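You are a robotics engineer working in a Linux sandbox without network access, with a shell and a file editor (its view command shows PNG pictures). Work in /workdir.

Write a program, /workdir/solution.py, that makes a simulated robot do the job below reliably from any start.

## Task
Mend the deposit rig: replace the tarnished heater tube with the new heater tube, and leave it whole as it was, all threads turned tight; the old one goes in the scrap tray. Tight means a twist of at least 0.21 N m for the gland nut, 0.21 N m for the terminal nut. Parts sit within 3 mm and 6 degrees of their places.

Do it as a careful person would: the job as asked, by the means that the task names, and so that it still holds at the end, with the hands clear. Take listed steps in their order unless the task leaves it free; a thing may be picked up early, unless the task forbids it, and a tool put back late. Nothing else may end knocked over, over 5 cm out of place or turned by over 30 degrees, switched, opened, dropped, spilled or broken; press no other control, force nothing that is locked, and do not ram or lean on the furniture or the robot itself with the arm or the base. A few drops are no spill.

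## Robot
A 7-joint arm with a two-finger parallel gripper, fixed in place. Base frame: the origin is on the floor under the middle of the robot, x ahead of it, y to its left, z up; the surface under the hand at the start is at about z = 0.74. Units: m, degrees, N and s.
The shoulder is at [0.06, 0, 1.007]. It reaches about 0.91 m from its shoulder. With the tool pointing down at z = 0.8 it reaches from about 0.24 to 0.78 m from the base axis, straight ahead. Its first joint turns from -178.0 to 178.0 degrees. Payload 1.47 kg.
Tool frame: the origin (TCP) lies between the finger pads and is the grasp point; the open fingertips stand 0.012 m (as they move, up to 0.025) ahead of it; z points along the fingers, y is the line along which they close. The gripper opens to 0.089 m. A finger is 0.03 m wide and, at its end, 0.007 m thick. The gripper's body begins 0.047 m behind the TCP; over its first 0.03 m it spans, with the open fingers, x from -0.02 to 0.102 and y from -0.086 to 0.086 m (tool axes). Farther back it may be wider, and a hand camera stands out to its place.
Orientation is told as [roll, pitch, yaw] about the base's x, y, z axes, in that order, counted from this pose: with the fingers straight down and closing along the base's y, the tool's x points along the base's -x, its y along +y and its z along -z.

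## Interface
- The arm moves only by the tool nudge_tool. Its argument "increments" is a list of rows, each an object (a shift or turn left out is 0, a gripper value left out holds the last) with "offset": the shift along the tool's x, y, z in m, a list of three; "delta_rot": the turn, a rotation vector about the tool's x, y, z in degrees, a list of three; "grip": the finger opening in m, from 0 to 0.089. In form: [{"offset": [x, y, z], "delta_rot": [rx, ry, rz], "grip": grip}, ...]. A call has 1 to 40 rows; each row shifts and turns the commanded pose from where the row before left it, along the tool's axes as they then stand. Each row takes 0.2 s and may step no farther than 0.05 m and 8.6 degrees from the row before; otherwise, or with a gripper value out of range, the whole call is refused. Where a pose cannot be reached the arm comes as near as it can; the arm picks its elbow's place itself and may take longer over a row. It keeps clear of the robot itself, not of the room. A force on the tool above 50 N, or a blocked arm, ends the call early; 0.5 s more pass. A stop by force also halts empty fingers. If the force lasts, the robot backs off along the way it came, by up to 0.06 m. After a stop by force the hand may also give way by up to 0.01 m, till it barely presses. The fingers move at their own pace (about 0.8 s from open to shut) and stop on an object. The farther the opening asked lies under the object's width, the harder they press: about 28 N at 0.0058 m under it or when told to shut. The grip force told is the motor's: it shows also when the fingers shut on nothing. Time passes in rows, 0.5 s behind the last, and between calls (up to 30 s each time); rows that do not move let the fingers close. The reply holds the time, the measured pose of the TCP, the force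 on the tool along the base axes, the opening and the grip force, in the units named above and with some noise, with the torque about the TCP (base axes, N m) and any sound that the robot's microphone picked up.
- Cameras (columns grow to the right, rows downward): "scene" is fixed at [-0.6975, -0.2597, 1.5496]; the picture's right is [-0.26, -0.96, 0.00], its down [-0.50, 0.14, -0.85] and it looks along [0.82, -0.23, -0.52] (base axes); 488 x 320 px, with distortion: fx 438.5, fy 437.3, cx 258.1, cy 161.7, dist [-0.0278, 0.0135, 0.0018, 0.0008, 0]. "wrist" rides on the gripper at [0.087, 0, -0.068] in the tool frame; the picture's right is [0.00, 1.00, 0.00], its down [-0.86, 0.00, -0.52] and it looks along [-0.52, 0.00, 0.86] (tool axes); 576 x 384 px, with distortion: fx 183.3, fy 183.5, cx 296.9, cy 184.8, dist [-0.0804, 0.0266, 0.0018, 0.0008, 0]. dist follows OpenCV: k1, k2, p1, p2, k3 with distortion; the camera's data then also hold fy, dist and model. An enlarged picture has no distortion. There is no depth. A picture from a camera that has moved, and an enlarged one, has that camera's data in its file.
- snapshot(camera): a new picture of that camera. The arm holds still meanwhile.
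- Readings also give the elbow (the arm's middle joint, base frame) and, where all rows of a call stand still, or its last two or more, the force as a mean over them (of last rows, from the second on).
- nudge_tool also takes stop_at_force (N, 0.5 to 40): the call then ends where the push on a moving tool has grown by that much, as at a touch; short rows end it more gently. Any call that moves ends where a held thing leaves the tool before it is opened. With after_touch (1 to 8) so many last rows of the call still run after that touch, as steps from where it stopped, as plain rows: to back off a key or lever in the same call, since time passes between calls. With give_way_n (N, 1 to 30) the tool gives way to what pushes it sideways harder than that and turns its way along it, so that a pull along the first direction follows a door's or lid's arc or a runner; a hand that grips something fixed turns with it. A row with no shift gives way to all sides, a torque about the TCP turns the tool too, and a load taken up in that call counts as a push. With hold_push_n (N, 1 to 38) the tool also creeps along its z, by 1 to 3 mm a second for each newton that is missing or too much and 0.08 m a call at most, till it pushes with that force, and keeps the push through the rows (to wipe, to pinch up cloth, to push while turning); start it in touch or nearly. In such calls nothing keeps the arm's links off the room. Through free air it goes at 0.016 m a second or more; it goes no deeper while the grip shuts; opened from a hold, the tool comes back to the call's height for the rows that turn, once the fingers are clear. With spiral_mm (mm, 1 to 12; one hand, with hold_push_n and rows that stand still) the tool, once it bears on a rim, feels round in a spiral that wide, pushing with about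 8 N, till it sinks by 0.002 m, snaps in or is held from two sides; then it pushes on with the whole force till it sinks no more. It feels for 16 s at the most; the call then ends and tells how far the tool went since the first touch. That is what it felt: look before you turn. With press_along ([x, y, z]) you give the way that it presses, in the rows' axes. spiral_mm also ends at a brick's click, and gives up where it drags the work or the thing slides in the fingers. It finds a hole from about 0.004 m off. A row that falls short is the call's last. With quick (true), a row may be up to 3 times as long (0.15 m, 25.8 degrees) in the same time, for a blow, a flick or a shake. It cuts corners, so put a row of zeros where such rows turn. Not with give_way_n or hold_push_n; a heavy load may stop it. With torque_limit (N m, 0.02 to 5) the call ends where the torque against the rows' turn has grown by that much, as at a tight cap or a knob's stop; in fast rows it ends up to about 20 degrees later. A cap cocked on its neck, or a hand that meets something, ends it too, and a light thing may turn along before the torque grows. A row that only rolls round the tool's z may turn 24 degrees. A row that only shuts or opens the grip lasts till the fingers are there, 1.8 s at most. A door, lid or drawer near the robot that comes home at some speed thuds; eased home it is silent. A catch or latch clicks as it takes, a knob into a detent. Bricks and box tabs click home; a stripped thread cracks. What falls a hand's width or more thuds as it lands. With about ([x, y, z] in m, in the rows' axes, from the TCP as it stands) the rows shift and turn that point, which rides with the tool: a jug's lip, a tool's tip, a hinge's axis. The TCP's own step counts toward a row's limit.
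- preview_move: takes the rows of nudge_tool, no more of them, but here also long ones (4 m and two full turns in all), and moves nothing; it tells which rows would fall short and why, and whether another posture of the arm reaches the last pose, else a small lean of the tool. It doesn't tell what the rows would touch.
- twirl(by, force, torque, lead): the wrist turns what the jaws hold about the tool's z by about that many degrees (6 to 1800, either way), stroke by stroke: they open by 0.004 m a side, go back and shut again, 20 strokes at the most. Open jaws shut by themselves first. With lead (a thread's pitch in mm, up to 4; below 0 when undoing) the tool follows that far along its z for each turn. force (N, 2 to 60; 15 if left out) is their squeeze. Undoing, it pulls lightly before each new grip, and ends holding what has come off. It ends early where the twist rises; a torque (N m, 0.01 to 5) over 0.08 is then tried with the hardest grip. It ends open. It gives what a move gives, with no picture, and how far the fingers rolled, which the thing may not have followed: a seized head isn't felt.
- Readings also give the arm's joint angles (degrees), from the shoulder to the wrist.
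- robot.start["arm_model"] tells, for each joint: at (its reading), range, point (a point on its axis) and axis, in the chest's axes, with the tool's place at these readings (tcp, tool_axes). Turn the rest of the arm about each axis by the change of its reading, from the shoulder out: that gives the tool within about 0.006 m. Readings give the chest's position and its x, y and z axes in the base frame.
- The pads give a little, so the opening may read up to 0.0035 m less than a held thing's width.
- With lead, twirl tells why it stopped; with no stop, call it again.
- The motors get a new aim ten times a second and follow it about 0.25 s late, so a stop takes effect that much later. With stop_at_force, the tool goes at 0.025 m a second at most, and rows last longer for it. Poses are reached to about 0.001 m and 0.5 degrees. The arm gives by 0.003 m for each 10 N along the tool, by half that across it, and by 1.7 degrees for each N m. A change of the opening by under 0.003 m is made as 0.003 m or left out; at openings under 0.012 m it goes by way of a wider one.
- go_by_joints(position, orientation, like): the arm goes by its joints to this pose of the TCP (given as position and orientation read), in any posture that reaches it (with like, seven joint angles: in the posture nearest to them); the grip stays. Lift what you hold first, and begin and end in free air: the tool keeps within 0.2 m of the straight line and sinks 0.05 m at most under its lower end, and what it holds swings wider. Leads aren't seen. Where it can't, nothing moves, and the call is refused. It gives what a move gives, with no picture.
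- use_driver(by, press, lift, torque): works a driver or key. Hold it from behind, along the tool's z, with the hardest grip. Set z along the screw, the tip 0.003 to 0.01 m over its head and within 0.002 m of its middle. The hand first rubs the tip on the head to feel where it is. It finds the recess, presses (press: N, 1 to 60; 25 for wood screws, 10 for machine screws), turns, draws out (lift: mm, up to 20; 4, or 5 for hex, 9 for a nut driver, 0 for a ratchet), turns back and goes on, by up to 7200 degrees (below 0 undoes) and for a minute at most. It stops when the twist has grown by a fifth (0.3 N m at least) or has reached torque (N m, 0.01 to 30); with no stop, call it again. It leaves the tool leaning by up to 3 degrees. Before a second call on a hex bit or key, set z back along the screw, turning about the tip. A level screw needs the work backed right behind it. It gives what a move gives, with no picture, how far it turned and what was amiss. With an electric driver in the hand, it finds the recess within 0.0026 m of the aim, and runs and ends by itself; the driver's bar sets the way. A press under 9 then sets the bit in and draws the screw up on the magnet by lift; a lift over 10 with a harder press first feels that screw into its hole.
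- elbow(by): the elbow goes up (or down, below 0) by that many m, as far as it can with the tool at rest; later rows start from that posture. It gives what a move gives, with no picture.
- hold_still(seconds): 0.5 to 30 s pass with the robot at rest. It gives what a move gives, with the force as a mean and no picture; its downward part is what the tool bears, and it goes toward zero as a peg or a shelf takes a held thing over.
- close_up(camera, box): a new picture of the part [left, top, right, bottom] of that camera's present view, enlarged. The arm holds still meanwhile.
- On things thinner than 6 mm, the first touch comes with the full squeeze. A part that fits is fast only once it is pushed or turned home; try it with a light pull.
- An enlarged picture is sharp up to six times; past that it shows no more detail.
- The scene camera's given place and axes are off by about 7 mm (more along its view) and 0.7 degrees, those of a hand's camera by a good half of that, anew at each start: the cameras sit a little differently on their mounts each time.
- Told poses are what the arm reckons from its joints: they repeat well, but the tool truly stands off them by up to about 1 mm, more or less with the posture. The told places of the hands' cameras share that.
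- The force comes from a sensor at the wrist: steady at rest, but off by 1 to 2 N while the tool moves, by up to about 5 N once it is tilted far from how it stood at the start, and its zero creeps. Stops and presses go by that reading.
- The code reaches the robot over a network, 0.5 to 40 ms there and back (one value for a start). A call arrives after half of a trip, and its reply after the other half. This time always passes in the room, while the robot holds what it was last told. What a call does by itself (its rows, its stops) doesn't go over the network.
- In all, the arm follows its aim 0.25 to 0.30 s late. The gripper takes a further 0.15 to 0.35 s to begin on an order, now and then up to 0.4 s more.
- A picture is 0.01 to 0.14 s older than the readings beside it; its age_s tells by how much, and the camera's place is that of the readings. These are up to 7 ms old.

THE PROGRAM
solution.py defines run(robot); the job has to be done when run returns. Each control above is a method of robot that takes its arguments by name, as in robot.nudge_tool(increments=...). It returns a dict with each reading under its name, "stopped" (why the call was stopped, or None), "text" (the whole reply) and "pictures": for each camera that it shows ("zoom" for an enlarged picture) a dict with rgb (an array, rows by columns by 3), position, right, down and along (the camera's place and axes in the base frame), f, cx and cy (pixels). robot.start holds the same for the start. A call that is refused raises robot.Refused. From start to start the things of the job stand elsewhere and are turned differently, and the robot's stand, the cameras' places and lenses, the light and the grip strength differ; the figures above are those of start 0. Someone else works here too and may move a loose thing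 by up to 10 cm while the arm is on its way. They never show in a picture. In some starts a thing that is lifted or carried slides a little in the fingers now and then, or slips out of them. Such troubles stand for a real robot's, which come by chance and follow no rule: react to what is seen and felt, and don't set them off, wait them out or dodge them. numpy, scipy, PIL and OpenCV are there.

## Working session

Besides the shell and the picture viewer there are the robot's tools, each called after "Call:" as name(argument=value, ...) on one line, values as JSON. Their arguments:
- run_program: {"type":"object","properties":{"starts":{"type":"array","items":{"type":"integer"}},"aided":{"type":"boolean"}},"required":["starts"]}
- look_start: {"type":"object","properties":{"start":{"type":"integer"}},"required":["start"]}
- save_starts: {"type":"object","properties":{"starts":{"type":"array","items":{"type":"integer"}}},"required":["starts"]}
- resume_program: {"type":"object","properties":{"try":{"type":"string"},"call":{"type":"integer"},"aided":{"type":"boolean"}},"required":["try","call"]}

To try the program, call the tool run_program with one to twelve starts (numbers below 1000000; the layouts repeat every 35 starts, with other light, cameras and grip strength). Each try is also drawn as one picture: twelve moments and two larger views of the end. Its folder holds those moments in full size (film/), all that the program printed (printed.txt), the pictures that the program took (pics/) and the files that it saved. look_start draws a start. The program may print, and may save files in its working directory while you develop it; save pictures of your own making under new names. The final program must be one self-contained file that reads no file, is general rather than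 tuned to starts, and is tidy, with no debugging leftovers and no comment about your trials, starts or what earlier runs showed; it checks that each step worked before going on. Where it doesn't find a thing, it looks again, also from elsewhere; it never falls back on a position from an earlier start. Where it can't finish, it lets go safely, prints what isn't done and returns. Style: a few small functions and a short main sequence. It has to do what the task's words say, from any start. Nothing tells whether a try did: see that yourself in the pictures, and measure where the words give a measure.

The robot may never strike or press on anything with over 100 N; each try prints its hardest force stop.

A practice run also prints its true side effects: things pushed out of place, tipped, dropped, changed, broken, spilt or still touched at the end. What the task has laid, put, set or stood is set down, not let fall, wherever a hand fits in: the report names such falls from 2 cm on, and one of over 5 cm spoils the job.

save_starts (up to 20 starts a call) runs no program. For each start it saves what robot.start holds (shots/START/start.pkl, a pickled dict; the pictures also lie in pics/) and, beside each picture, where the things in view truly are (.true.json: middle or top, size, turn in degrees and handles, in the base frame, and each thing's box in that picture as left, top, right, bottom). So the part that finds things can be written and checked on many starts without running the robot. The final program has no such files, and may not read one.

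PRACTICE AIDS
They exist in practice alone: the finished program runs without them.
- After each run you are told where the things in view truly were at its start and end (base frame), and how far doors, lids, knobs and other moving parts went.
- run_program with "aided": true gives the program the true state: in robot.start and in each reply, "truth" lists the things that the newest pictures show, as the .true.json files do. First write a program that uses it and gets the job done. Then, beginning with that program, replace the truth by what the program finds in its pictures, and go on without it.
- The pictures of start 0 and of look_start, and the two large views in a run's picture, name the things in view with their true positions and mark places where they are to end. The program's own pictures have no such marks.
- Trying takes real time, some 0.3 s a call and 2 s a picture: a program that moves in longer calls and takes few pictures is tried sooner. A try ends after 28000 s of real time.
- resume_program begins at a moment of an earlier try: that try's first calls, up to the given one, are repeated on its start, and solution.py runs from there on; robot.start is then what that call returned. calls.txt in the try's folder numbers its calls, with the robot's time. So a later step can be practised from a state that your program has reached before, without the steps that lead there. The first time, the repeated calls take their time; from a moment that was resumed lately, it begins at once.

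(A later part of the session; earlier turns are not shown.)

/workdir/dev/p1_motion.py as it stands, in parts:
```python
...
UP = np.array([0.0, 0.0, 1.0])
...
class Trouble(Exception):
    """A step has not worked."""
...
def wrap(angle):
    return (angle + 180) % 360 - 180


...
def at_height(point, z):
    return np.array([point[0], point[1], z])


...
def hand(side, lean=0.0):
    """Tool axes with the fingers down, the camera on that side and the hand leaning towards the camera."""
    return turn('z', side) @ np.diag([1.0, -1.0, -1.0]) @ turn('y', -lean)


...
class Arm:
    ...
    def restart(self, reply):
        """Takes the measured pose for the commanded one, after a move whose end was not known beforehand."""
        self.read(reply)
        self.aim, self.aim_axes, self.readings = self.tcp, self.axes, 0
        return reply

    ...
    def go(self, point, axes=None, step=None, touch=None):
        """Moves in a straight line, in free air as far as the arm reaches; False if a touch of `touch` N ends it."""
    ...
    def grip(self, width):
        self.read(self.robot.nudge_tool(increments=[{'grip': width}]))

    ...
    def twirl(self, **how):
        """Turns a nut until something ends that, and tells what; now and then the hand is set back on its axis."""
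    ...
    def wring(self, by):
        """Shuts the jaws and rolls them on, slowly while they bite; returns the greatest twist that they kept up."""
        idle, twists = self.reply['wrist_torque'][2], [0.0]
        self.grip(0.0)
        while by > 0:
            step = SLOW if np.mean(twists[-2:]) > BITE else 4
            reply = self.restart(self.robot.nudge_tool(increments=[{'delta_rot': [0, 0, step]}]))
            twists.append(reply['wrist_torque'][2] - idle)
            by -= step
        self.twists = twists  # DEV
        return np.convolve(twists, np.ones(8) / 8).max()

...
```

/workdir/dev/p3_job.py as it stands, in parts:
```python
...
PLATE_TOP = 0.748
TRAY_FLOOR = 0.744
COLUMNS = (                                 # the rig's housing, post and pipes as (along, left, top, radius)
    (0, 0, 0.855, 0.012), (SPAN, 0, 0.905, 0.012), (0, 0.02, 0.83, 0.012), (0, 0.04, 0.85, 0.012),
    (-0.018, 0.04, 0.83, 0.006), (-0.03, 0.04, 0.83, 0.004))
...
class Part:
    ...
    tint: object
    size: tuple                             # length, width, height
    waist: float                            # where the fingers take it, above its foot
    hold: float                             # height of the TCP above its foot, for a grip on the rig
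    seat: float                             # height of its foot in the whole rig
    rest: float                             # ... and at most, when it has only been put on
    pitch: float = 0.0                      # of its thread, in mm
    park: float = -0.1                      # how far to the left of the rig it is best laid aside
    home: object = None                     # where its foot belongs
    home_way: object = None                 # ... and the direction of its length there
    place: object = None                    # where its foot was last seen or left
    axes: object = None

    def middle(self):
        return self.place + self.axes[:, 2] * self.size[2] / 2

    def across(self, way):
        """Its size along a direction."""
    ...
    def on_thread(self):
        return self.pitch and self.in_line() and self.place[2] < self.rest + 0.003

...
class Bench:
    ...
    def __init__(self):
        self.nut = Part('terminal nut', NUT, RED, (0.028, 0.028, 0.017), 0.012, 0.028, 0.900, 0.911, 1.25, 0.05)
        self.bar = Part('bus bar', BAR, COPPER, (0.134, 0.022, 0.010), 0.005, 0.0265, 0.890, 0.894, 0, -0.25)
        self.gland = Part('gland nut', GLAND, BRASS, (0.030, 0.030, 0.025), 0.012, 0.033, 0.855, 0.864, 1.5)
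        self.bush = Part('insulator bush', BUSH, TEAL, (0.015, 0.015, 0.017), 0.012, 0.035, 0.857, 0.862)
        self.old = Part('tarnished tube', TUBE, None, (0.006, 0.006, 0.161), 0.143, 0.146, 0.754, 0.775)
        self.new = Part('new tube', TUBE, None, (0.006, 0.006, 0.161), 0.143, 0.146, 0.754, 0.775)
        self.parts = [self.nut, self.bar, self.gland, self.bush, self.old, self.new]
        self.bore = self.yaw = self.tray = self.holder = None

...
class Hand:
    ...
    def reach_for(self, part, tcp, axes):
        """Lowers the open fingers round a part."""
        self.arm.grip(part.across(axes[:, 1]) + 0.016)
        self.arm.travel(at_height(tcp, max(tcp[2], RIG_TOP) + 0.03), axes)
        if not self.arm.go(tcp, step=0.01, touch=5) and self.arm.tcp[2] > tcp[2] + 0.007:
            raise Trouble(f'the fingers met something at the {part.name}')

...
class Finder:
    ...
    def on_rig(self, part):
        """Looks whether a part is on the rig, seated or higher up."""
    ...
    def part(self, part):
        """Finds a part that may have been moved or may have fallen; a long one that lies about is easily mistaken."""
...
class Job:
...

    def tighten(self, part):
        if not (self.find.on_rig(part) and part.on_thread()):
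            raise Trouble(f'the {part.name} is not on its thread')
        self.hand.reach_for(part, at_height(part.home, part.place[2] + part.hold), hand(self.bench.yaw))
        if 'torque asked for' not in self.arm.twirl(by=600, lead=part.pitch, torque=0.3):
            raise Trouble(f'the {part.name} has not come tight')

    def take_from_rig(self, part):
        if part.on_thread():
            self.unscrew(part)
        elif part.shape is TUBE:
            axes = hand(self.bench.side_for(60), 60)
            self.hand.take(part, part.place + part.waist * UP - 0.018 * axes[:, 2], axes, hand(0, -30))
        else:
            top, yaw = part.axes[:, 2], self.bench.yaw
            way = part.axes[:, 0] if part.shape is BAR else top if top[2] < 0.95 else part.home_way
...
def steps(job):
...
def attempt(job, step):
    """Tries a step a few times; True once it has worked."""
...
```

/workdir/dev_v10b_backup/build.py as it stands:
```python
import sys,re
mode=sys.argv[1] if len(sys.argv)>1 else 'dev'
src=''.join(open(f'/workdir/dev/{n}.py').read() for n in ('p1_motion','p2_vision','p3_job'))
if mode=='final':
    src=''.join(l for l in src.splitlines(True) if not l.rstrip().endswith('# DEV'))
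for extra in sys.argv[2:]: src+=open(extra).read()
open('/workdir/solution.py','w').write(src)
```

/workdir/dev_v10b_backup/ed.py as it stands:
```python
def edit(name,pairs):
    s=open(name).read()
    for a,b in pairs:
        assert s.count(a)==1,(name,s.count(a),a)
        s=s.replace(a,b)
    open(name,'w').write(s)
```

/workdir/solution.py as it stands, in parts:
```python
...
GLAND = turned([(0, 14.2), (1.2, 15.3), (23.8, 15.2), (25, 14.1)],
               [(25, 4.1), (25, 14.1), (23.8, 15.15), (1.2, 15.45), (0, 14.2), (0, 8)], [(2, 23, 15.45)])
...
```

```bash
cd /workdir && cp dev/solution_final_v10.py solution.py && cat runs/057_start*/tight.txt | sort && sed -n '1p;2p;4p;9p' runs/057_start252/raw.txt
```

```text
gland nut 0.6 0.2 -10 -16/0.42/49s -19/0.44/103s -22/0.43/159s -23/0.43/210s -24/0.44/263s -24/0.42/310s -25/0.45/357s -26/0.40/402s -26/0.45/457s -27/0.44/510s
gland nut 0.6 0.2 -10 -16/0.42/52s -20/0.42/103s -22/0.45/160s -24/0.42/216s -25/0.47/271s -26/0.44/328s -26/0.43/380s -27/0.44/435s -28/0.45/490s -28/0.45/545s
gland nut 1 0.14 -10 -15/0.43/47s -19/0.41/94s -21/0.42/141s -22/0.45/187s -24/0.45/237s -25/0.44/281s -25/0.42/326s -26/0.44/370s -26/0.41/412s -27/0.42/457s
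gland nut 1 0.14 -11 -16/0.40/47s -19/0.43/93s -21/0.42/138s -22/0.42/182s -23/0.41/225s -24/0.43/268s -25/0.45/312s -25/0.42/356s -26/0.45/398s -27/0.41/440s
gland nut 1 0.14 -12 -16/0.39/44s -19/0.44/90s -21/0.44/134s -23/0.44/180s -23/0.41/222s -24/0.42/264s -25/0.43/307s -26/0.45/349s -26/0.43/391s -27/0.41/432s
gland nut 1 0.14 -9 -15/0.39/42s -18/0.43/87s -20/0.42/130s -22/0.41/172s -23/0.43/216s -24/0.42/258s -25/0.41/303s -25/0.43/345s -26/0.43/387s -26/0.41/427s
gland nut 2 0.2 -10 -13/0.34/22s -15/0.34/45s -17/0.35/70s -18/0.37/97s -19/0.36/121s -20/0.38/146s -21/0.34/171s -22/0.34/195s -22/0.35/220s -23/0.35/246s
gland nut 2 0.2 -12 -15/0.35/25s -17/0.37/52s -18/0.35/78s -19/0.36/105s -20/0.37/131s -21/0.35/156s -22/0.33/181s -22/0.35/208s -23/0.35/233s -23/0.37/260s
terminal nut 0.6 0.2 -7 -21/0.55/58s -26/0.54/117s -31/0.57/182s
terminal nut 0.6 0.2 -8 -21/0.55/59s -25/0.52/110s -29/0.47/167s
terminal nut 1 0.14 -8 -20/0.56/43s -24/0.55/88s -27/0.54/131s
terminal nut 1 0.14 -8 -20/0.57/41s -23/0.56/88s -27/0.55/135s
terminal nut 1 0.14 -9 -19/0.53/44s -23/0.54/92s -27/0.56/140s
terminal nut 1 0.14 -9 -19/0.55/45s -23/0.54/94s -26/0.55/145s
terminal nut 2 0.2 -3 -21/0.58/28s -23/0.50/55s -25/0.54/84s
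terminal nut 2 0.2 -9 -21/0.56/24s -23/0.47/49s -24/0.49/74s
terminal nut [0.0, 0.22, 0.12, 0.13, 0.08, 0.3, 0.36, 0.42, 0.47, 0.44, 0.45, 0.54, 0.41, 0.6, 0.61, 0.43, 0.65, 0.46, 0.59, 0.51, 0.58, 0.5, 0.46, 0.5, 0.42, 0.49, 0.44, 0.46, 0.37, 0.4, 0.41, 0.34, 0.39, 0.35, 0.34, 0.33, 0.27, 0.34, 0.29, 0.26, 0.3, 0.27, 0.3, 0.28, 0.26, 0.24, 0.2, 0.22, 0.19, 0.18, 0.14, 0.12, 0.11]
terminal nut [0.0, 0.34, 0.33, 0.36, 0.28, 0.29, 0.29, 0.2, 0.27, 0.26, 0.25, 0.23, 0.15, 0.18, 0.14, 0.12, 0.13, 0.01, 0.47, 0.53, 0.48, 0.72, 0.54, 0.56, 0.51, 0.44, 0.53, 0.51, 0.51, 0.45, 0.46, 0.41, 0.37, 0.33, 0.43, 0.36, 0.37, 0.37, 0.37, 0.34, 0.31, 0.27, 0.3, 0.3, 0.24, 0.32, 0.23, 0.21, 0.25, 0.25, 0.2, 0.2, 0.18]
gland nut [0.0, 0.18, 0.3, 0.32, 0.29, 0.29, 0.29, 0.29, 0.27, 0.26, 0.24, 0.23, 0.22, 0.2, 0.19, 0.17, 0.16, 0.14, 0.08, 0.21, 0.33, 0.35, 0.5, 0.55, 0.43, 0.44, 0.36, 0.46, 0.31, 0.39, 0.37, 0.35, 0.32, 0.33, 0.35, 0.32, 0.32, 0.3, 0.29, 0.28, 0.25, 0.25, 0.23, 0.21, 0.2, 0.18, 0.17, 0.16, 0.13, 0.08, 0.23, 0.35, 0.45]
gland nut [0.0, 0.13, 0.05, 0.42, 0.57, 0.43, 0.46, 0.44, 0.41, 0.4, 0.37, 0.3, 0.35, 0.35, 0.31, 0.31, 0.27, 0.27, 0.25, 0.25, 0.18, 0.22, 0.2, 0.18, 0.18, 0.17, 0.14, 0.13, 0.07, 0.43, 0.47, 0.46, 0.41, 0.39, 0.37, 0.37, 0.35, 0.34, 0.33, 0.32, 0.28, 0.29, 0.23, 0.25, 0.24, 0.22, 0.21, 0.18, 0.18, 0.14]
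```

```bash
cd /workdir/dev && python - <<'EOF'
from ed import edit
edit('p1_motion.py',[("step = SLOW if np.mean(twists[-2:]) > BITE else 4","step = 1 if np.mean(twists[-2:]) > 0.14 else 4"),
("        self.twists = twists  # DEV\n","")])
edit('p3_job.py',[
("""TRAY_FLOOR = 0.744
""","""TRAY_FLOOR = 0.744
TIGHT = 0.3                                 # the twist that a nut has to bear, in N m: 0.21 and a margin
"""),
("""    home: object = None                     # where its foot belongs
""","""    strokes: int = 1                        # of the hand, to wring it tight; a bush under it gives way only slowly
    home: object = None                     # where its foot belongs
"""),
("0.012, 0.033, 0.855, 0.864, 1.5)","0.012, 0.033, 0.855, 0.864, 1.5, strokes=6)"),
("""    def tighten(self, part):
        if not (self.find.on_rig(part) and part.on_thread()):
            raise Trouble(f'the {part.name} is not on its thread')
        self.hand.reach_for(part, at_height(part.home, part.place[2] + part.hold), hand(self.bench.yaw))
        if 'torque asked for' not in self.arm.twirl(by=600, lead=part.pitch, torque=0.3):
            raise Trouble(f'the {part.name} has not come tight')
""","""    def tighten(self, part):
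        \"\"\"Runs a nut down until it is snug, wrings it tight and measures the twist that it bears.\"\"\"
        arm, yaw = self.arm, self.bench.yaw
        if not (self.find.on_rig(part) and part.on_thread()):
            raise Trouble(f'the {part.name} is not on its thread')
        self.hand.reach_for(part, at_height(part.home, part.place[2] + part.hold), hand(yaw))
        arm.twirl(by=600, lead=part.pitch, torque=TIGHT)
        for _ in range(part.strokes):
            arm.go(part.home + part.hold * UP, hand(yaw + 32), touch=5)
            twist = arm.wring(64)
            arm.grip(part.size[0] + 0.012)
        if twist < TIGHT:
            raise Trouble(f'the {part.name} bears only {twist:.2f} N m')
        print(f'The {part.name} is tight: it bears {twist:.2f} N m.')
""")])
EOF
python build.py final && cp ../solution.py solution_final_v11.py && awk 'length>120' ../solution.py; diff solution_final_v10.py solution_final_v11.py
cat > x_tight6.py <<'EOF'


def _true(job, part):
    r = job.arm.robot.snapshot(camera='wrist')
    return [i for i in r['truth'] if i['name'] == part.name][0]


def _undo(job, part):
    arm, robot, bench = job.arm, job.arm.robot, job.bench
    flip = 0.8675 if part.shape is GLAND else 0.9085
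    job.hand.reach_for(part, part.home + part.hold * UP, hand(bench.yaw))
    y0, log = _true(job, part)['yaw'], []
    for stroke in range(8):
        arm.go(part.home + part.hold * UP, hand(bench.yaw - 32), touch=5)
        idle = arm.reply['wrist_torque'][2]
        arm.grip(0.0)
        for k in range(16):
            ts = [arm.restart(robot.nudge_tool(increments=[{'delta_rot': [0, 0, -2]}]))['wrist_torque'][2] for _ in range(2)]
            t = _true(job, part)
            up = t['centre'][2] > flip
            log.append(f"{wrap(t['yaw'] - y0):.0f}{'^' if up else ''}:{100 * (np.mean(ts) - idle):.0f}")
            if up:
                break
        arm.grip(part.size[0] + 0.012)
        if up:
            break
    print(part.name, ' '.join(log), file=open('tight.txt', 'a'))
    arm.go(arm.aim + 0.06 * UP)


def run(robot):
    job = Job(robot)
    bench = job.bench
    for name, step in steps(job):
        if not attempt(job, step):
            return print('Not done', name)
        if name == 'put back the gland nut':
            _undo(job, bench.gland)
        if name == 'put back the terminal nut':
            return _undo(job, bench.nut)
EOF
python build.py final x_tight6.py && cd .. && python -c "import solution"
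```

```text
195a196,206
>     def wring(self, by):
>         """Shuts the jaws and rolls them on, slowly while they bite; returns the greatest twist that they kept up."""
>         idle, twists = self.reply['wrist_torque'][2], [0.0]
>         self.grip(0.0)
>         while by > 0:
>             step = 1 if np.mean(twists[-2:]) > 0.14 else 4
>             reply = self.restart(self.robot.nudge_tool(increments=[{'delta_rot': [0, 0, step]}]))
>             twists.append(reply['wrist_torque'][2] - idle)
>             by -= step
>         return np.convolve(twists, np.ones(8) / 8).max()
> 
552d562
< 
560a571
> TIGHT = 0.3                                 # the twist that a nut has to bear, in N m: 0.21 and a margin
577a589
>     strokes: int = 1                        # of the hand, to wring it tight; a bush under it gives way only slowly
661c673
<         self.gland = Part('gland nut', GLAND, BRASS, (0.030, 0.030, 0.025), 0.012, 0.033, 0.855, 0.864, 1.5)
---
>         self.gland = Part('gland nut', GLAND, BRASS, (0.030, 0.030, 0.025), 0.012, 0.033, 0.855, 0.864, 1.5, strokes=6)
1080a1093,1094
>         """Runs a nut down until it is snug, wrings it tight and measures the twist that it bears."""
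>         arm, yaw = self.arm, self.bench.yaw
1083,1085c1097,1105
<         self.hand.reach_for(part, at_height(part.home, part.place[2] + part.hold), hand(self.bench.yaw))
<         if 'torque asked for' not in self.arm.twirl(by=600, lead=part.pitch, torque=0.3):
<             raise Trouble(f'the {part.name} has not come tight')
---
>         self.hand.reach_for(part, at_height(part.home, part.place[2] + part.hold), hand(yaw))
>         arm.twirl(by=600, lead=part.pitch, torque=TIGHT)
>         for _ in range(part.strokes):
>             arm.go(part.home + part.hold * UP, hand(yaw + 32), touch=5)
>             twist = arm.wring(64)
>             arm.grip(part.size[0] + 0.012)
>         if twist < TIGHT:
>             raise Trouble(f'the {part.name} bears only {twist:.2f} N m')
>         print(f'The {part.name} is tight: it bears {twist:.2f} N m.')
```

Call:
run_program(starts=[260,261,262,263,264,265], aided=true)

```text
start 260: the program ran to its end; ended at 1542 s after 821 calls; force stops 0; side effects: none; picture: runs/058_start260/film.png
truly, at the start (base frame, m): new heater tube middle [0.75, 0.093, 0.824], turned -51.0 degrees; bus bar middle [0.615, 0.02, 0.895], turned 0.0 degrees; gland nut middle [0.56, 0.02, 0.867], turned 0.0 degrees; terminal nut middle [0.615, 0.02, 0.908], turned 0.0 degrees; tray top [0.6, -0.23, 0.744], turned -90.0 degrees
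truly, at the end (base frame, m): new heater tube middle [0.56, 0.02, 0.835], turned -60.0 degrees; bus bar middle [0.616, 0.02, 0.895], turned 0.0 degrees; gland nut middle [0.56, 0.02, 0.868], turned 132.0 degrees; terminal nut middle [0.615, 0.02, 0.909], turned 77.0 degrees; tarnished heater tube middle [0.609, -0.23, 0.747], turned -180.0 degrees; tray top [0.6, -0.23, 0.744], turned -90.0 degrees; heater tube holder middle [0.735, 0.112, 0.762], turned -51.0 degrees; scrap tray middle [0.6, -0.23, 0.751], turned -90.0 degrees; leaflet middle [0.943, 0.158, 0.873], turned -84.0 degrees
Mishap: the insulator bush is not seen in the fingers.
The gland nut is tight: it bears 0.41 N m.
The terminal nut is tight: it bears 0.53 N m.

start 261: the program ran to its end; ended at 1555 s after 832 calls; force stops 0; side effects: none; picture: runs/058_start261/film.png
truly, at the start (base frame, m): new heater tube middle [0.572, -0.103, 0.824], turned -73.0 degrees; bus bar middle [0.565, -0.23, 0.895], turned 0.0 degrees; gland nut middle [0.51, -0.23, 0.867], turned 0.0 degrees; terminal nut middle [0.565, -0.23, 0.908], turned 0.0 degrees; tarnished heater tube middle [0.51, -0.23, 0.834], turned 0.0 degrees; tray top [0.55, -0.48, 0.744], turned -90.0 degrees; scrap tray middle [0.55, -0.48, 0.751], turned -90.0 degrees
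truly, at the end (base frame, m): new heater tube middle [0.51, -0.23, 0.835], turned -62.0 degrees; bus bar middle [0.565, -0.23, 0.895], turned -1.0 degrees; gland nut middle [0.51, -0.23, 0.868], turned 101.0 degrees; terminal nut middle [0.565, -0.23, 0.909], turned 167.0 degrees; tarnished heater tube middle [0.552, -0.48, 0.747], turned 179.0 degrees; tray top [0.55, -0.48, 0.744], turned -90.0 degrees; heater tube holder middle [0.565, -0.08, 0.762], turned -73.0 degrees; leaflet middle [0.832, -0.237, 0.873], turned -72.0 degrees; scrap tray middle [0.55, -0.48, 0.751], turned -90.0 degrees
The gland nut is tight: it bears 0.40 N m.
The terminal nut is tight: it bears 0.56 N m.

start 262: the program ran to its end; ended at 1498 s after 803 calls; force stops 0; side effects: none; picture: runs/058_start262/film.png
truly, at the start (base frame, m): new heater tube middle [0.574, -0.267, 0.824], turned -174.0 degrees; bus bar middle [0.449, -0.421, 0.895], turned -45.0 degrees; gland nut middle [0.41, -0.382, 0.867], turned -45.0 degrees; terminal nut middle [0.449, -0.421, 0.908], turned -45.0 degrees; tarnished heater tube middle [0.41, -0.382, 0.834], turned -45.0 degrees; tray top [0.262, -0.587, 0.744], turned -135.0 degrees; heater tube holder middle [0.597, -0.264, 0.762], turned -174.0 degrees
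truly, at the end (base frame, m): new heater tube middle [0.41, -0.382, 0.835], turned 169.0 degrees; bus bar middle [0.448, -0.421, 0.895], turned -45.0 degrees; gland nut middle [0.41, -0.382, 0.868], turned 57.0 degrees; terminal nut middle [0.449, -0.421, 0.909], turned -159.0 degrees; tarnished heater tube middle [0.261, -0.588, 0.747], turned -45.0 degrees; tray top [0.261, -0.587, 0.744], turned -135.0 degrees; leaflet middle [0.583, -0.633, 0.873], turned -126.0 degrees; heater tube holder middle [0.597, -0.264, 0.762], turned -173.0 degrees; scrap tray middle [0.261, -0.587, 0.751], turned -135.0 degrees
Mishap: a move was stopped: stopped in row 13: the held thing left the tool.
The gland nut is tight: it bears 0.41 N m.
The terminal nut is tight: it bears 0.56 N m.

start 263: the program ran to its end; ended at 1544 s after 846 calls; force stops 0; side effects: none; picture: runs/058_start263/film.png
truly, at the start (base frame, m): new heater tube middle [0.643, 0.232, 0.824], turned -94.0 degrees; bus bar middle [0.615, 0.02, 0.895], turned 0.0 degrees; gland nut middle [0.56, 0.02, 0.867], turned 0.0 degrees; terminal nut middle [0.615, 0.02, 0.908], turned 0.0 degrees; tray top [0.6, -0.23, 0.744], turned -90.0 degrees; scrap tray middle [0.6, -0.23, 0.751], turned -90.0 degrees
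truly, at the end (base frame, m): new heater tube middle [0.56, 0.02, 0.835], turned -115.0 degrees; bus bar middle [0.616, 0.02, 0.895], turned 0.0 degrees; gland nut middle [0.56, 0.02, 0.868], turned 137.0 degrees; terminal nut middle [0.615, 0.02, 0.909], turned -168.0 degrees; tarnished heater tube middle [0.606, -0.23, 0.747], turned 180.0 degrees; tray top [0.6, -0.23, 0.744], turned -90.0 degrees; heater tube holder middle [0.644, 0.256, 0.762], turned -94.0 degrees; scrap tray middle [0.6, -0.23, 0.751], turned -90.0 degrees; leaflet middle [0.965, 0.069, 0.873], turned -93.0 degrees
The gland nut is tight: it bears 0.46 N m.
Mishap: the fingers met something at the bus bar.
The terminal nut is tight: it bears 0.59 N m.

start 264: the program ran to its end; ended at 1601 s after 865 calls; force stops 0; side effects: none; picture: runs/058_start264/film.png
truly, at the start (base frame, m): new heater tube middle [0.652, -0.16, 0.824], turned -77.0 degrees; bus bar middle [0.615, -0.28, 0.895], turned 0.0 degrees; gland nut middle [0.56, -0.28, 0.867], turned 0.0 degrees; terminal nut middle [0.615, -0.28, 0.908], turned 0.0 degrees; tray top [0.6, -0.53, 0.744], turned -90.0 degrees
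truly, at the end (base frame, m): new heater tube middle [0.56, -0.28, 0.835], turned -62.0 degrees; bus bar middle [0.615, -0.279, 0.895], turned 0.0 degrees; gland nut middle [0.56, -0.28, 0.868], turned -116.0 degrees; terminal nut middle [0.615, -0.28, 0.909], turned 105.0 degrees; tarnished heater tube middle [0.599, -0.531, 0.747], turned 0.0 degrees; tray top [0.6, -0.53, 0.744], turned -90.0 degrees; heater tube holder middle [0.647, -0.137, 0.762], turned -77.0 degrees; leaflet middle [0.864, -0.298, 0.873], turned -83.0 degrees; scrap tray middle [0.6, -0.53, 0.751], turned -90.0 degrees
The gland nut is tight: it bears 0.42 N m.
Mishap: the terminal nut is not in the fingers.
The terminal nut is tight: it bears 0.55 N m.

start 265: the program ran to its end; ended at 1565 s after 855 calls; force stops 0; side effects: none; picture: runs/058_start265/film.png
truly, at the start (base frame, m): new heater tube middle [0.476, -0.34, 0.824], turned -117.0 degrees; bus bar middle [0.378, -0.492, 0.895], turned -45.0 degrees; gland nut middle [0.339, -0.453, 0.867], turned -45.0 degrees; terminal nut middle [0.378, -0.492, 0.908], turned -45.0 degrees; tray top [0.191, -0.658, 0.744], turned -135.0 degrees
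truly, at the end (base frame, m): new heater tube middle [0.339, -0.453, 0.835], turned -122.0 degrees; bus bar middle [0.379, -0.492, 0.895], turned -46.0 degrees; gland nut middle [0.339, -0.453, 0.868], turned -124.0 degrees; terminal nut middle [0.378, -0.492, 0.909], turned 12.0 degrees; tarnished heater tube middle [0.19, -0.657, 0.747], turned -45.0 degrees; tray top [0.191, -0.658, 0.744], turned -135.0 degrees; heater tube holder middle [0.487, -0.318, 0.762], turned -117.0 degrees; scrap tray middle [0.191, -0.658, 0.751], turned -135.0 degrees; leaflet middle [0.678, -0.668, 0.873], turned -133.0 degrees
The gland nut is tight: it bears 0.43 N m.
The terminal nut is tight: it bears 0.58 N m.
```

```bash
cd /workdir && cp dev/solution_final_v11.py solution.py && cat runs/058_start*/tight.txt | sort
```

```text
gland nut 0:-17 0:-10 0:-18 1:-41 1:-36 2:-32 2:-30 3:-20 3:-19 3:-10 3:-14 3:-40 4:-40 5:-34 5:-30 5:-25 6:-25 6:-17 6:-10 6:-14 7:-36 7:-38 8:-32 8:-30 9:-24 9:-20 9:-15 9:-6 9:-34 13:-36 17:-26 21:-16 24:-12 28:-7 32:-6 36:-5 40^:-3
gland nut 0:-30 1:-26 1:-22 1:-16 1:-8 1:-28 2:-39 3:-32 3:-26 3:-27 4:-22 4:-16 4:-10 4:-16 5:-42 5:-38 6:-40 7:-32 7:-28 7:-21 8:-19 8:-11 8:-9 8:-38 9:-36 10:-35 10:-29 11:-22 11:-19 11:-15 11:-8 11:-26 12:-29 16:-32 20:-15 24:-12 28:-5 32:-2 37^:0
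gland nut 0:-33 1:-26 1:-20 1:-18 1:-9 1:-12 2:-40 2:-38 3:-33 3:-29 3:-25 4:-16 4:-14 4:-14 4:-38 5:-38 6:-41 6:-34 7:-29 7:-20 7:-19 7:-14 8:-5 8:-36 12:-36 16:-28 20:-12 24:-10 28:-4 32:-2 36^:-2
gland nut 1:-28 2:-30 2:-24 3:-18 3:-16 4:-11 4:-8 5:-36 6:-32 7:-27 8:-22 9:-26 10:-22 11:-18 11:-14 12:-8 12:-8 12:-19 14:-34 15:-29 17:-31 18:-29 19:-26 19:-20 20:-16 21:-13 21:-5 22:-28 26:-26 30:-17 34:0 39^:2
gland nut 1:-30 1:-25 1:-20 1:-12 1:-10 2:-42 3:-44 3:-38 3:-29 4:-23 4:-22 4:-15 4:-4 5:-36 5:-41 6:-37 6:-36 7:-31 7:-24 7:-20 7:-13 7:-6 8:-40 9:-46 9:-36 10:-31 10:-25 11:-21 11:-17 11:-10 11:-14 14:-40 14:-22 19:-28 23:-12 27:-2 31:-3 35:-2 39^:-0
gland nut 1:-30 1:-28 1:-16 1:-16 1:-7 2:-32 2:-40 3:-34 3:-31 3:-26 4:-22 4:-18 4:-12 4:-18 5:-38 5:-38 6:-36 6:-32 7:-25 7:-22 7:-16 7:-11 7:-15 9:-42 14:-36 18:-31 22:-11 26:-6 30:-2 34:-2 38^:-2
terminal nut 0:-10 0:-2 0:-38 3:-40 6:-40 10:-22 14:-28 18:-12 23:-6 27:-2 31^:-1
terminal nut 0:-10 0:-4 1:-46 4:-50 7:-34 11:-33 15:-20 20:-17 24:-10 28:0 32^:-4
terminal nut 0:-39 3:-39 7:-36 11:-32 15:-18 19:-20 23:-4 28^:3
terminal nut 0:-41 0:-38 0:-33 1:-18 1:-19 1:-18 1:-10 1:-2 1:-30 3:-50 7:-40 11:-34 15:-34 19:-20 23:-11 27:-0 32^:-3
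terminal nut 0:-46 1:-44 1:-38 1:-36 2:-17 2:-27 2:-18 2:-11 2:-10 2:0 2:-36 5:-46 9:-36 13:-28 17:-26 21:-15 25:-5 29^:-2
terminal nut 0:-49 1:-40 1:-36 1:-30 1:-30 1:-18 2:-13 2:-6 2:-1 2:-43 5:-54 9:-28 13:-16 17:-9 21:-14 26:-4 30^:-1
```

```bash
cd /workdir && cmp solution.py dev/solution_final_v11.py && echo same && wc solution.py
```

```text
same
 1309  7828 64120 solution.py
```

Call:
run_program(starts=[32,33,34,55,56,57,58,59,60,61,62,63], aided=false)

```text
start 32: the program ran to its end; ended at 1567 s after 665 calls; force stops 0; side effects: none; picture: runs/059_start32/film.png
truly, at the start (base frame, m): new heater tube middle [0.629, -0.117, 0.824], turned -129.0 degrees; bus bar middle [0.59, -0.279, 0.895], turned -45.0 degrees; gland nut middle [0.551, -0.241, 0.867], turned -45.0 degrees; terminal nut middle [0.59, -0.279, 0.908], turned -45.0 degrees; tray top [0.403, -0.446, 0.744], turned -135.0 degrees; scrap tray middle [0.403, -0.446, 0.751], turned -135.0 degrees
truly, at the end (base frame, m): new heater tube middle [0.551, -0.24, 0.834], turned -162.0 degrees; bus bar middle [0.59, -0.279, 0.895], turned -45.0 degrees; gland nut middle [0.551, -0.241, 0.867], turned -117.0 degrees; terminal nut middle [0.59, -0.279, 0.908], turned 10.0 degrees; tarnished heater tube middle [0.403, -0.448, 0.747], turned -45.0 degrees; tray top [0.403, -0.445, 0.744], turned -135.0 degrees; scrap tray middle [0.403, -0.445, 0.751], turned -135.0 degrees; leaflet middle [0.722, -0.554, 0.873], turned -120.0 degrees; heater tube holder middle [0.643, -0.098, 0.762], turned -129.0 degrees
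The gland nut is tight: it bears 0.41 N m.
The terminal nut is tight: it bears 0.55 N m.
The rig is mended.

start 33: the program ran to its end; ended at 1456 s after 661 calls; force stops 0; side effects: none; picture: runs/059_start33/film.png
truly, at the start (base frame, m): new heater tube middle [0.712, 0.011, 0.824], turned -108.0 degrees; bus bar middle [0.615, -0.08, 0.895], turned 0.0 degrees; gland nut middle [0.56, -0.08, 0.867], turned 0.0 degrees; terminal nut middle [0.615, -0.08, 0.908], turned 0.0 degrees; tray top [0.6, -0.33, 0.744], turned -90.0 degrees
truly, at the end (base frame, m): new heater tube middle [0.56, -0.08, 0.835], turned -106.0 degrees; bus bar middle [0.616, -0.08, 0.895], turned 0.0 degrees; gland nut middle [0.56, -0.08, 0.867], turned 104.0 degrees; terminal nut middle [0.615, -0.08, 0.908], turned 36.0 degrees; tarnished heater tube middle [0.603, -0.332, 0.747], turned 0.0 degrees; tray top [0.602, -0.33, 0.744], turned -91.0 degrees; scrap tray middle [0.602, -0.33, 0.751], turned -91.0 degrees; heater tube holder middle [0.719, 0.034, 0.762], turned -108.0 degrees; leaflet middle [0.925, -0.075, 0.873], turned -83.0 degrees
The gland nut is tight: it bears 0.42 N m.
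The terminal nut is tight: it bears 0.55 N m.
The rig is mended.

start 34: the program ran to its end; ended at 1539 s after 689 calls; force stops 0; side effects: none; picture: runs/059_start34/film.png
truly, at the start (base frame, m): new heater tube middle [0.55, 0.199, 0.824], turned -88.0 degrees; bus bar middle [0.615, 0.02, 0.895], turned 0.0 degrees; gland nut middle [0.56, 0.02, 0.867], turned 0.0 degrees; terminal nut middle [0.615, 0.02, 0.908], turned 0.0 degrees; tray top [0.6, -0.23, 0.744], turned -90.0 degrees
truly, at the end (base frame, m): new heater tube middle [0.56, 0.02, 0.835], turned -120.0 degrees; bus bar middle [0.616, 0.02, 0.895], turned 0.0 degrees; gland nut middle [0.56, 0.02, 0.867], turned -62.0 degrees; terminal nut middle [0.615, 0.02, 0.908], turned 42.0 degrees; tarnished heater tube middle [0.603, -0.23, 0.747], turned -1.0 degrees; tray top [0.603, -0.23, 0.744], turned -91.0 degrees; scrap tray middle [0.603, -0.23, 0.751], turned -91.0 degrees; leaflet middle [0.887, 0.015, 0.873], turned -72.0 degrees; heater tube holder middle [0.549, 0.223, 0.762], turned -88.0 degrees
Mishap: the insulator bush is not seen in the fingers.
The gland nut is tight: it bears 0.42 N m.
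The terminal nut is tight: it bears 0.54 N m.
The rig is mended.

start 55: the program ran to its end; ended at 1434 s after 672 calls; force stops 0; side effects: none; picture: runs/059_start55/film.png
truly, at the start (base frame, m): new heater tube middle [0.476, -0.34, 0.824], turned -117.0 degrees; bus bar middle [0.378, -0.492, 0.895], turned -45.0 degrees; gland nut middle [0.339, -0.453, 0.867], turned -45.0 degrees; terminal nut middle [0.378, -0.492, 0.908], turned -45.0 degrees; tray top [0.191, -0.658, 0.744], turned -135.0 degrees
truly, at the end (base frame, m): new heater tube middle [0.339, -0.453, 0.835], turned -126.0 degrees; bus bar middle [0.378, -0.492, 0.895], turned -45.0 degrees; gland nut middle [0.339, -0.453, 0.867], turned 31.0 degrees; terminal nut middle [0.378, -0.492, 0.908], turned 97.0 degrees; tarnished heater tube middle [0.189, -0.66, 0.747], turned -45.0 degrees; tray top [0.191, -0.658, 0.744], turned -135.0 degrees; scrap tray middle [0.191, -0.658, 0.751], turned -135.0 degrees; heater tube holder middle [0.487, -0.319, 0.762], turned -117.0 degrees
The gland nut is tight: it bears 0.42 N m.
The terminal nut is tight: it bears 0.51 N m.
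The rig is mended.

start 56: the program ran to its end; ended at 1474 s after 682 calls; force stops 0; side effects: none; picture: runs/059_start56/film.png
truly, at the start (base frame, m): new heater tube middle [0.535, 0.004, 0.824], turned -52.0 degrees; bus bar middle [0.665, -0.13, 0.895], turned 0.0 degrees; gland nut middle [0.61, -0.13, 0.867], turned 0.0 degrees; terminal nut middle [0.665, -0.13, 0.908], turned 0.0 degrees; tray top [0.65, -0.38, 0.744], turned -90.0 degrees; heater tube holder middle [0.52, 0.023, 0.762], turned -52.0 degrees
truly, at the end (base frame, m): new heater tube middle [0.61, -0.13, 0.835], turned -54.0 degrees; bus bar middle [0.666, -0.13, 0.895], turned 0.0 degrees; gland nut middle [0.61, -0.13, 0.867], turned 40.0 degrees; terminal nut middle [0.665, -0.13, 0.908], turned 24.0 degrees; tarnished heater tube middle [0.652, -0.38, 0.747], turned 0.0 degrees; tray top [0.65, -0.38, 0.744], turned -90.0 degrees; scrap tray middle [0.65, -0.38, 0.751], turned -90.0 degrees; leaflet middle [0.941, -0.182, 0.873], turned -90.0 degrees; heater tube holder middle [0.52, 0.023, 0.762], turned -52.0 degrees
The gland nut is tight: it bears 0.43 N m.
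Mishap: a move was stopped: stopped in row 3: the held thing left the tool.
The terminal nut is tight: it bears 0.54 N m.
The rig is mended.

start 57: the program ran to its end; ended at 1407 s after 659 calls; force stops 0; side effects: none; picture: runs/059_start57/film.png
truly, at the start (base frame, m): new heater tube middle [0.415, -0.603, 0.824], turned -174.0 degrees; bus bar middle [0.27, -0.565, 0.895], turned -90.0 degrees; gland nut middle [0.27, -0.51, 0.867], turned -90.0 degrees; terminal nut middle [0.27, -0.565, 0.908], turned -90.0 degrees; tarnished heater tube middle [0.27, -0.51, 0.834], turned -90.0 degrees; tray top [0.02, -0.55, 0.744], turned 180.0 degrees
truly, at the end (base frame, m): new heater tube middle [0.27, -0.51, 0.834], turned 150.0 degrees; bus bar middle [0.271, -0.565, 0.895], turned -90.0 degrees; gland nut middle [0.27, -0.51, 0.867], turned 24.0 degrees; terminal nut middle [0.27, -0.565, 0.908], turned -32.0 degrees; tarnished heater tube middle [0.02, -0.551, 0.747], turned -90.0 degrees; tray top [0.02, -0.55, 0.744], turned -180.0 degrees; scrap tray middle [0.02, -0.55, 0.751], turned -180.0 degrees; leaflet middle [0.241, -0.838, 0.873], turned -164.0 degrees; heater tube holder middle [0.439, -0.6, 0.762], turned -174.0 degrees
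The gland nut is tight: it bears 0.42 N m.
The terminal nut is tight: it bears 0.56 N m.
The rig is mended.

start 58: the program ran to its end; ended at 1421 s after 668 calls; force stops 0; side effects: none; picture: runs/059_start58/film.png
truly, at the start (base frame, m): new heater tube middle [0.638, 0.396, 0.824], turned -60.0 degrees; bus bar middle [0.615, 0.17, 0.895], turned 0.0 degrees; gland nut middle [0.56, 0.17, 0.867], turned 0.0 degrees; terminal nut middle [0.615, 0.17, 0.908], turned 0.0 degrees; tray top [0.6, -0.08, 0.744], turned -90.0 degrees
truly, at the end (base frame, m): new heater tube middle [0.56, 0.17, 0.835], turned -118.0 degrees; bus bar middle [0.615, 0.171, 0.895], turned 0.0 degrees; gland nut middle [0.56, 0.17, 0.867], turned -81.0 degrees; terminal nut middle [0.615, 0.17, 0.908], turned -104.0 degrees; tarnished heater tube middle [0.602, -0.083, 0.747], turned 0.0 degrees; tray top [0.6, -0.08, 0.744], turned -90.0 degrees; scrap tray middle [0.6, -0.08, 0.751], turned -90.0 degrees; leaflet middle [0.909, 0.128, 0.873], turned -81.0 degrees
The gland nut is tight: it bears 0.43 N m.
The terminal nut is tight: it bears 0.54 N m.
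The rig is mended.

start 59: the program ran to its end; ended at 1455 s after 666 calls; force stops 0; side effects: none; picture: runs/059_start59/film.png
truly, at the start (base frame, m): new heater tube middle [0.568, -0.437, 0.824], turned 178.0 degrees; bus bar middle [0.37, -0.565, 0.895], turned -90.0 degrees; gland nut middle [0.37, -0.51, 0.867], turned -90.0 degrees; terminal nut middle [0.37, -0.565, 0.908], turned -90.0 degrees; tarnished heater tube middle [0.37, -0.51, 0.834], turned -90.0 degrees; tray top [0.12, -0.55, 0.744], turned 180.0 degrees
truly, at the end (base frame, m): new heater tube middle [0.37, -0.51, 0.835], turned 128.0 degrees; bus bar middle [0.37, -0.565, 0.895], turned -90.0 degrees; gland nut middle [0.37, -0.51, 0.867], turned 40.0 degrees; terminal nut middle [0.37, -0.565, 0.908], turned 159.0 degrees; tarnished heater tube middle [0.119, -0.544, 0.747], turned -90.0 degrees; tray top [0.12, -0.55, 0.744], turned -180.0 degrees; scrap tray middle [0.12, -0.55, 0.751], turned -180.0 degrees; leaflet middle [0.485, -0.816, 0.873], turned 166.0 degrees; heater tube holder middle [0.592, -0.438, 0.762], turned 178.0 degrees
The gland nut is tight: it bears 0.43 N m.
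The terminal nut is tight: it bears 0.51 N m.
The rig is mended.

start 60: the program ran to its end; ended at 1423 s after 674 calls; force stops 0; side effects: none; picture: runs/059_start60/film.png
truly, at the start (base frame, m): new heater tube middle [0.688, 0.064, 0.824], turned -64.0 degrees; bus bar middle [0.565, -0.13, 0.895], turned 0.0 degrees; gland nut middle [0.51, -0.13, 0.867], turned 0.0 degrees; terminal nut middle [0.565, -0.13, 0.908], turned 0.0 degrees; tray top [0.55, -0.38, 0.744], turned -90.0 degrees
truly, at the end (base frame, m): new heater tube middle [0.51, -0.13, 0.835], turned -72.0 degrees; bus bar middle [0.566, -0.13, 0.895], turned 0.0 degrees; gland nut middle [0.51, -0.13, 0.867], turned 69.0 degrees; terminal nut middle [0.565, -0.13, 0.908], turned 16.0 degrees; tarnished heater tube middle [0.55, -0.382, 0.747], turned -1.0 degrees; tray top [0.552, -0.38, 0.744], turned -91.0 degrees; scrap tray middle [0.552, -0.38, 0.751], turned -91.0 degrees; leaflet middle [0.906, -0.19, 0.873], turned -93.0 degrees
The gland nut is tight: it bears 0.42 N m.
The terminal nut is tight: it bears 0.53 N m.
The rig is mended.

start 61: the program ran to its end; ended at 1516 s after 700 calls; force stops 0; side effects: none; picture: runs/059_start61/film.png
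truly, at the start (base frame, m): new heater tube middle [0.551, 0.38, 0.824], turned -119.0 degrees; bus bar middle [0.665, 0.27, 0.895], turned 0.0 degrees; gland nut middle [0.61, 0.27, 0.867], turned 0.0 degrees; terminal nut middle [0.665, 0.27, 0.908], turned 0.0 degrees; tray top [0.65, 0.02, 0.744], turned -90.0 degrees
truly, at the end (base frame, m): new heater tube middle [0.61, 0.27, 0.835], turned -153.0 degrees; bus bar middle [0.665, 0.27, 0.895], turned 0.0 degrees; gland nut middle [0.61, 0.27, 0.867], turned 125.0 degrees; terminal nut middle [0.665, 0.27, 0.908], turned -111.0 degrees; tarnished heater tube middle [0.652, 0.018, 0.747], turned 0.0 degrees; tray top [0.65, 0.02, 0.744], turned -90.0 degrees; scrap tray middle [0.65, 0.02, 0.751], turned -90.0 degrees; heater tube holder middle [0.563, 0.401, 0.762], turned -119.0 degrees; leaflet middle [0.936, 0.271, 0.873], turned -87.0 degrees
Mishap: the gland nut is not in the fingers.
The gland nut is tight: it bears 0.42 N m.
The terminal nut is tight: it bears 0.52 N m.
The rig is mended.

start 62: the program ran to its end; ended at 1493 s after 680 calls; force stops 0; side effects: none; picture: runs/059_start62/film.png
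truly, at the start (base frame, m): new heater tube middle [0.222, 0.652, 0.824], turned -22.0 degrees; bus bar middle [0.421, 0.59, 0.895], turned 45.0 degrees; gland nut middle [0.382, 0.552, 0.867], turned 45.0 degrees; terminal nut middle [0.421, 0.59, 0.908], turned 45.0 degrees; tarnished heater tube middle [0.382, 0.552, 0.834], turned 45.0 degrees; tray top [0.587, 0.403, 0.744], turned -45.0 degrees; heater tube holder middle [0.2, 0.661, 0.762], turned -22.0 degrees
truly, at the end (base frame, m): new heater tube middle [0.382, 0.552, 0.835], turned -48.0 degrees; bus bar middle [0.42, 0.59, 0.895], turned 46.0 degrees; gland nut middle [0.382, 0.552, 0.867], turned 126.0 degrees; terminal nut middle [0.421, 0.59, 0.908], turned 113.0 degrees; tarnished heater tube middle [0.59, 0.402, 0.747], turned 45.0 degrees; tray top [0.587, 0.403, 0.744], turned -45.0 degrees; scrap tray middle [0.587, 0.403, 0.751], turned -45.0 degrees; heater tube holder middle [0.2, 0.661, 0.762], turned -22.0 degrees; leaflet middle [0.628, 0.835, 0.873], turned -40.0 degrees
Mishap: a move was stopped: stopped in row 1: the held thing left the tool.
Mishap: a move was stopped: stopped in row 10: the held thing left the tool.
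Mishap: a pose is out of reach.
The gland nut is tight: it bears 0.41 N m.
The terminal nut is tight: it bears 0.62 N m.
The rig is mended.

start 63: the program ran to its end; ended at 1444 s after 679 calls; force stops 0; side effects: none; picture: runs/059_start63/film.png
truly, at the start (base frame, m): new heater tube middle [0.554, 0.136, 0.824], turned -107.0 degrees; bus bar middle [0.715, 0.07, 0.895], turned 0.0 degrees; gland nut middle [0.66, 0.07, 0.867], turned 0.0 degrees; terminal nut middle [0.715, 0.07, 0.908], turned 0.0 degrees; tray top [0.7, -0.18, 0.744], turned -90.0 degrees
truly, at the end (base frame, m): new heater tube middle [0.66, 0.07, 0.835], turned -130.0 degrees; bus bar middle [0.715, 0.071, 0.895], turned -1.0 degrees; gland nut middle [0.66, 0.07, 0.867], turned 55.0 degrees; terminal nut middle [0.715, 0.07, 0.908], turned 140.0 degrees; tarnished heater tube middle [0.703, -0.181, 0.747], turned 0.0 degrees; tray top [0.7, -0.18, 0.744], turned -90.0 degrees; scrap tray middle [0.7, -0.18, 0.751], turned -90.0 degrees; heater tube holder middle [0.561, 0.159, 0.762], turned -107.0 degrees; leaflet middle [1.018, -0.062, 0.873], turned -104.0 degrees
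The gland nut is tight: it bears 0.42 N m.
The terminal nut is tight: it bears 0.59 N m.
The rig is mended.
```

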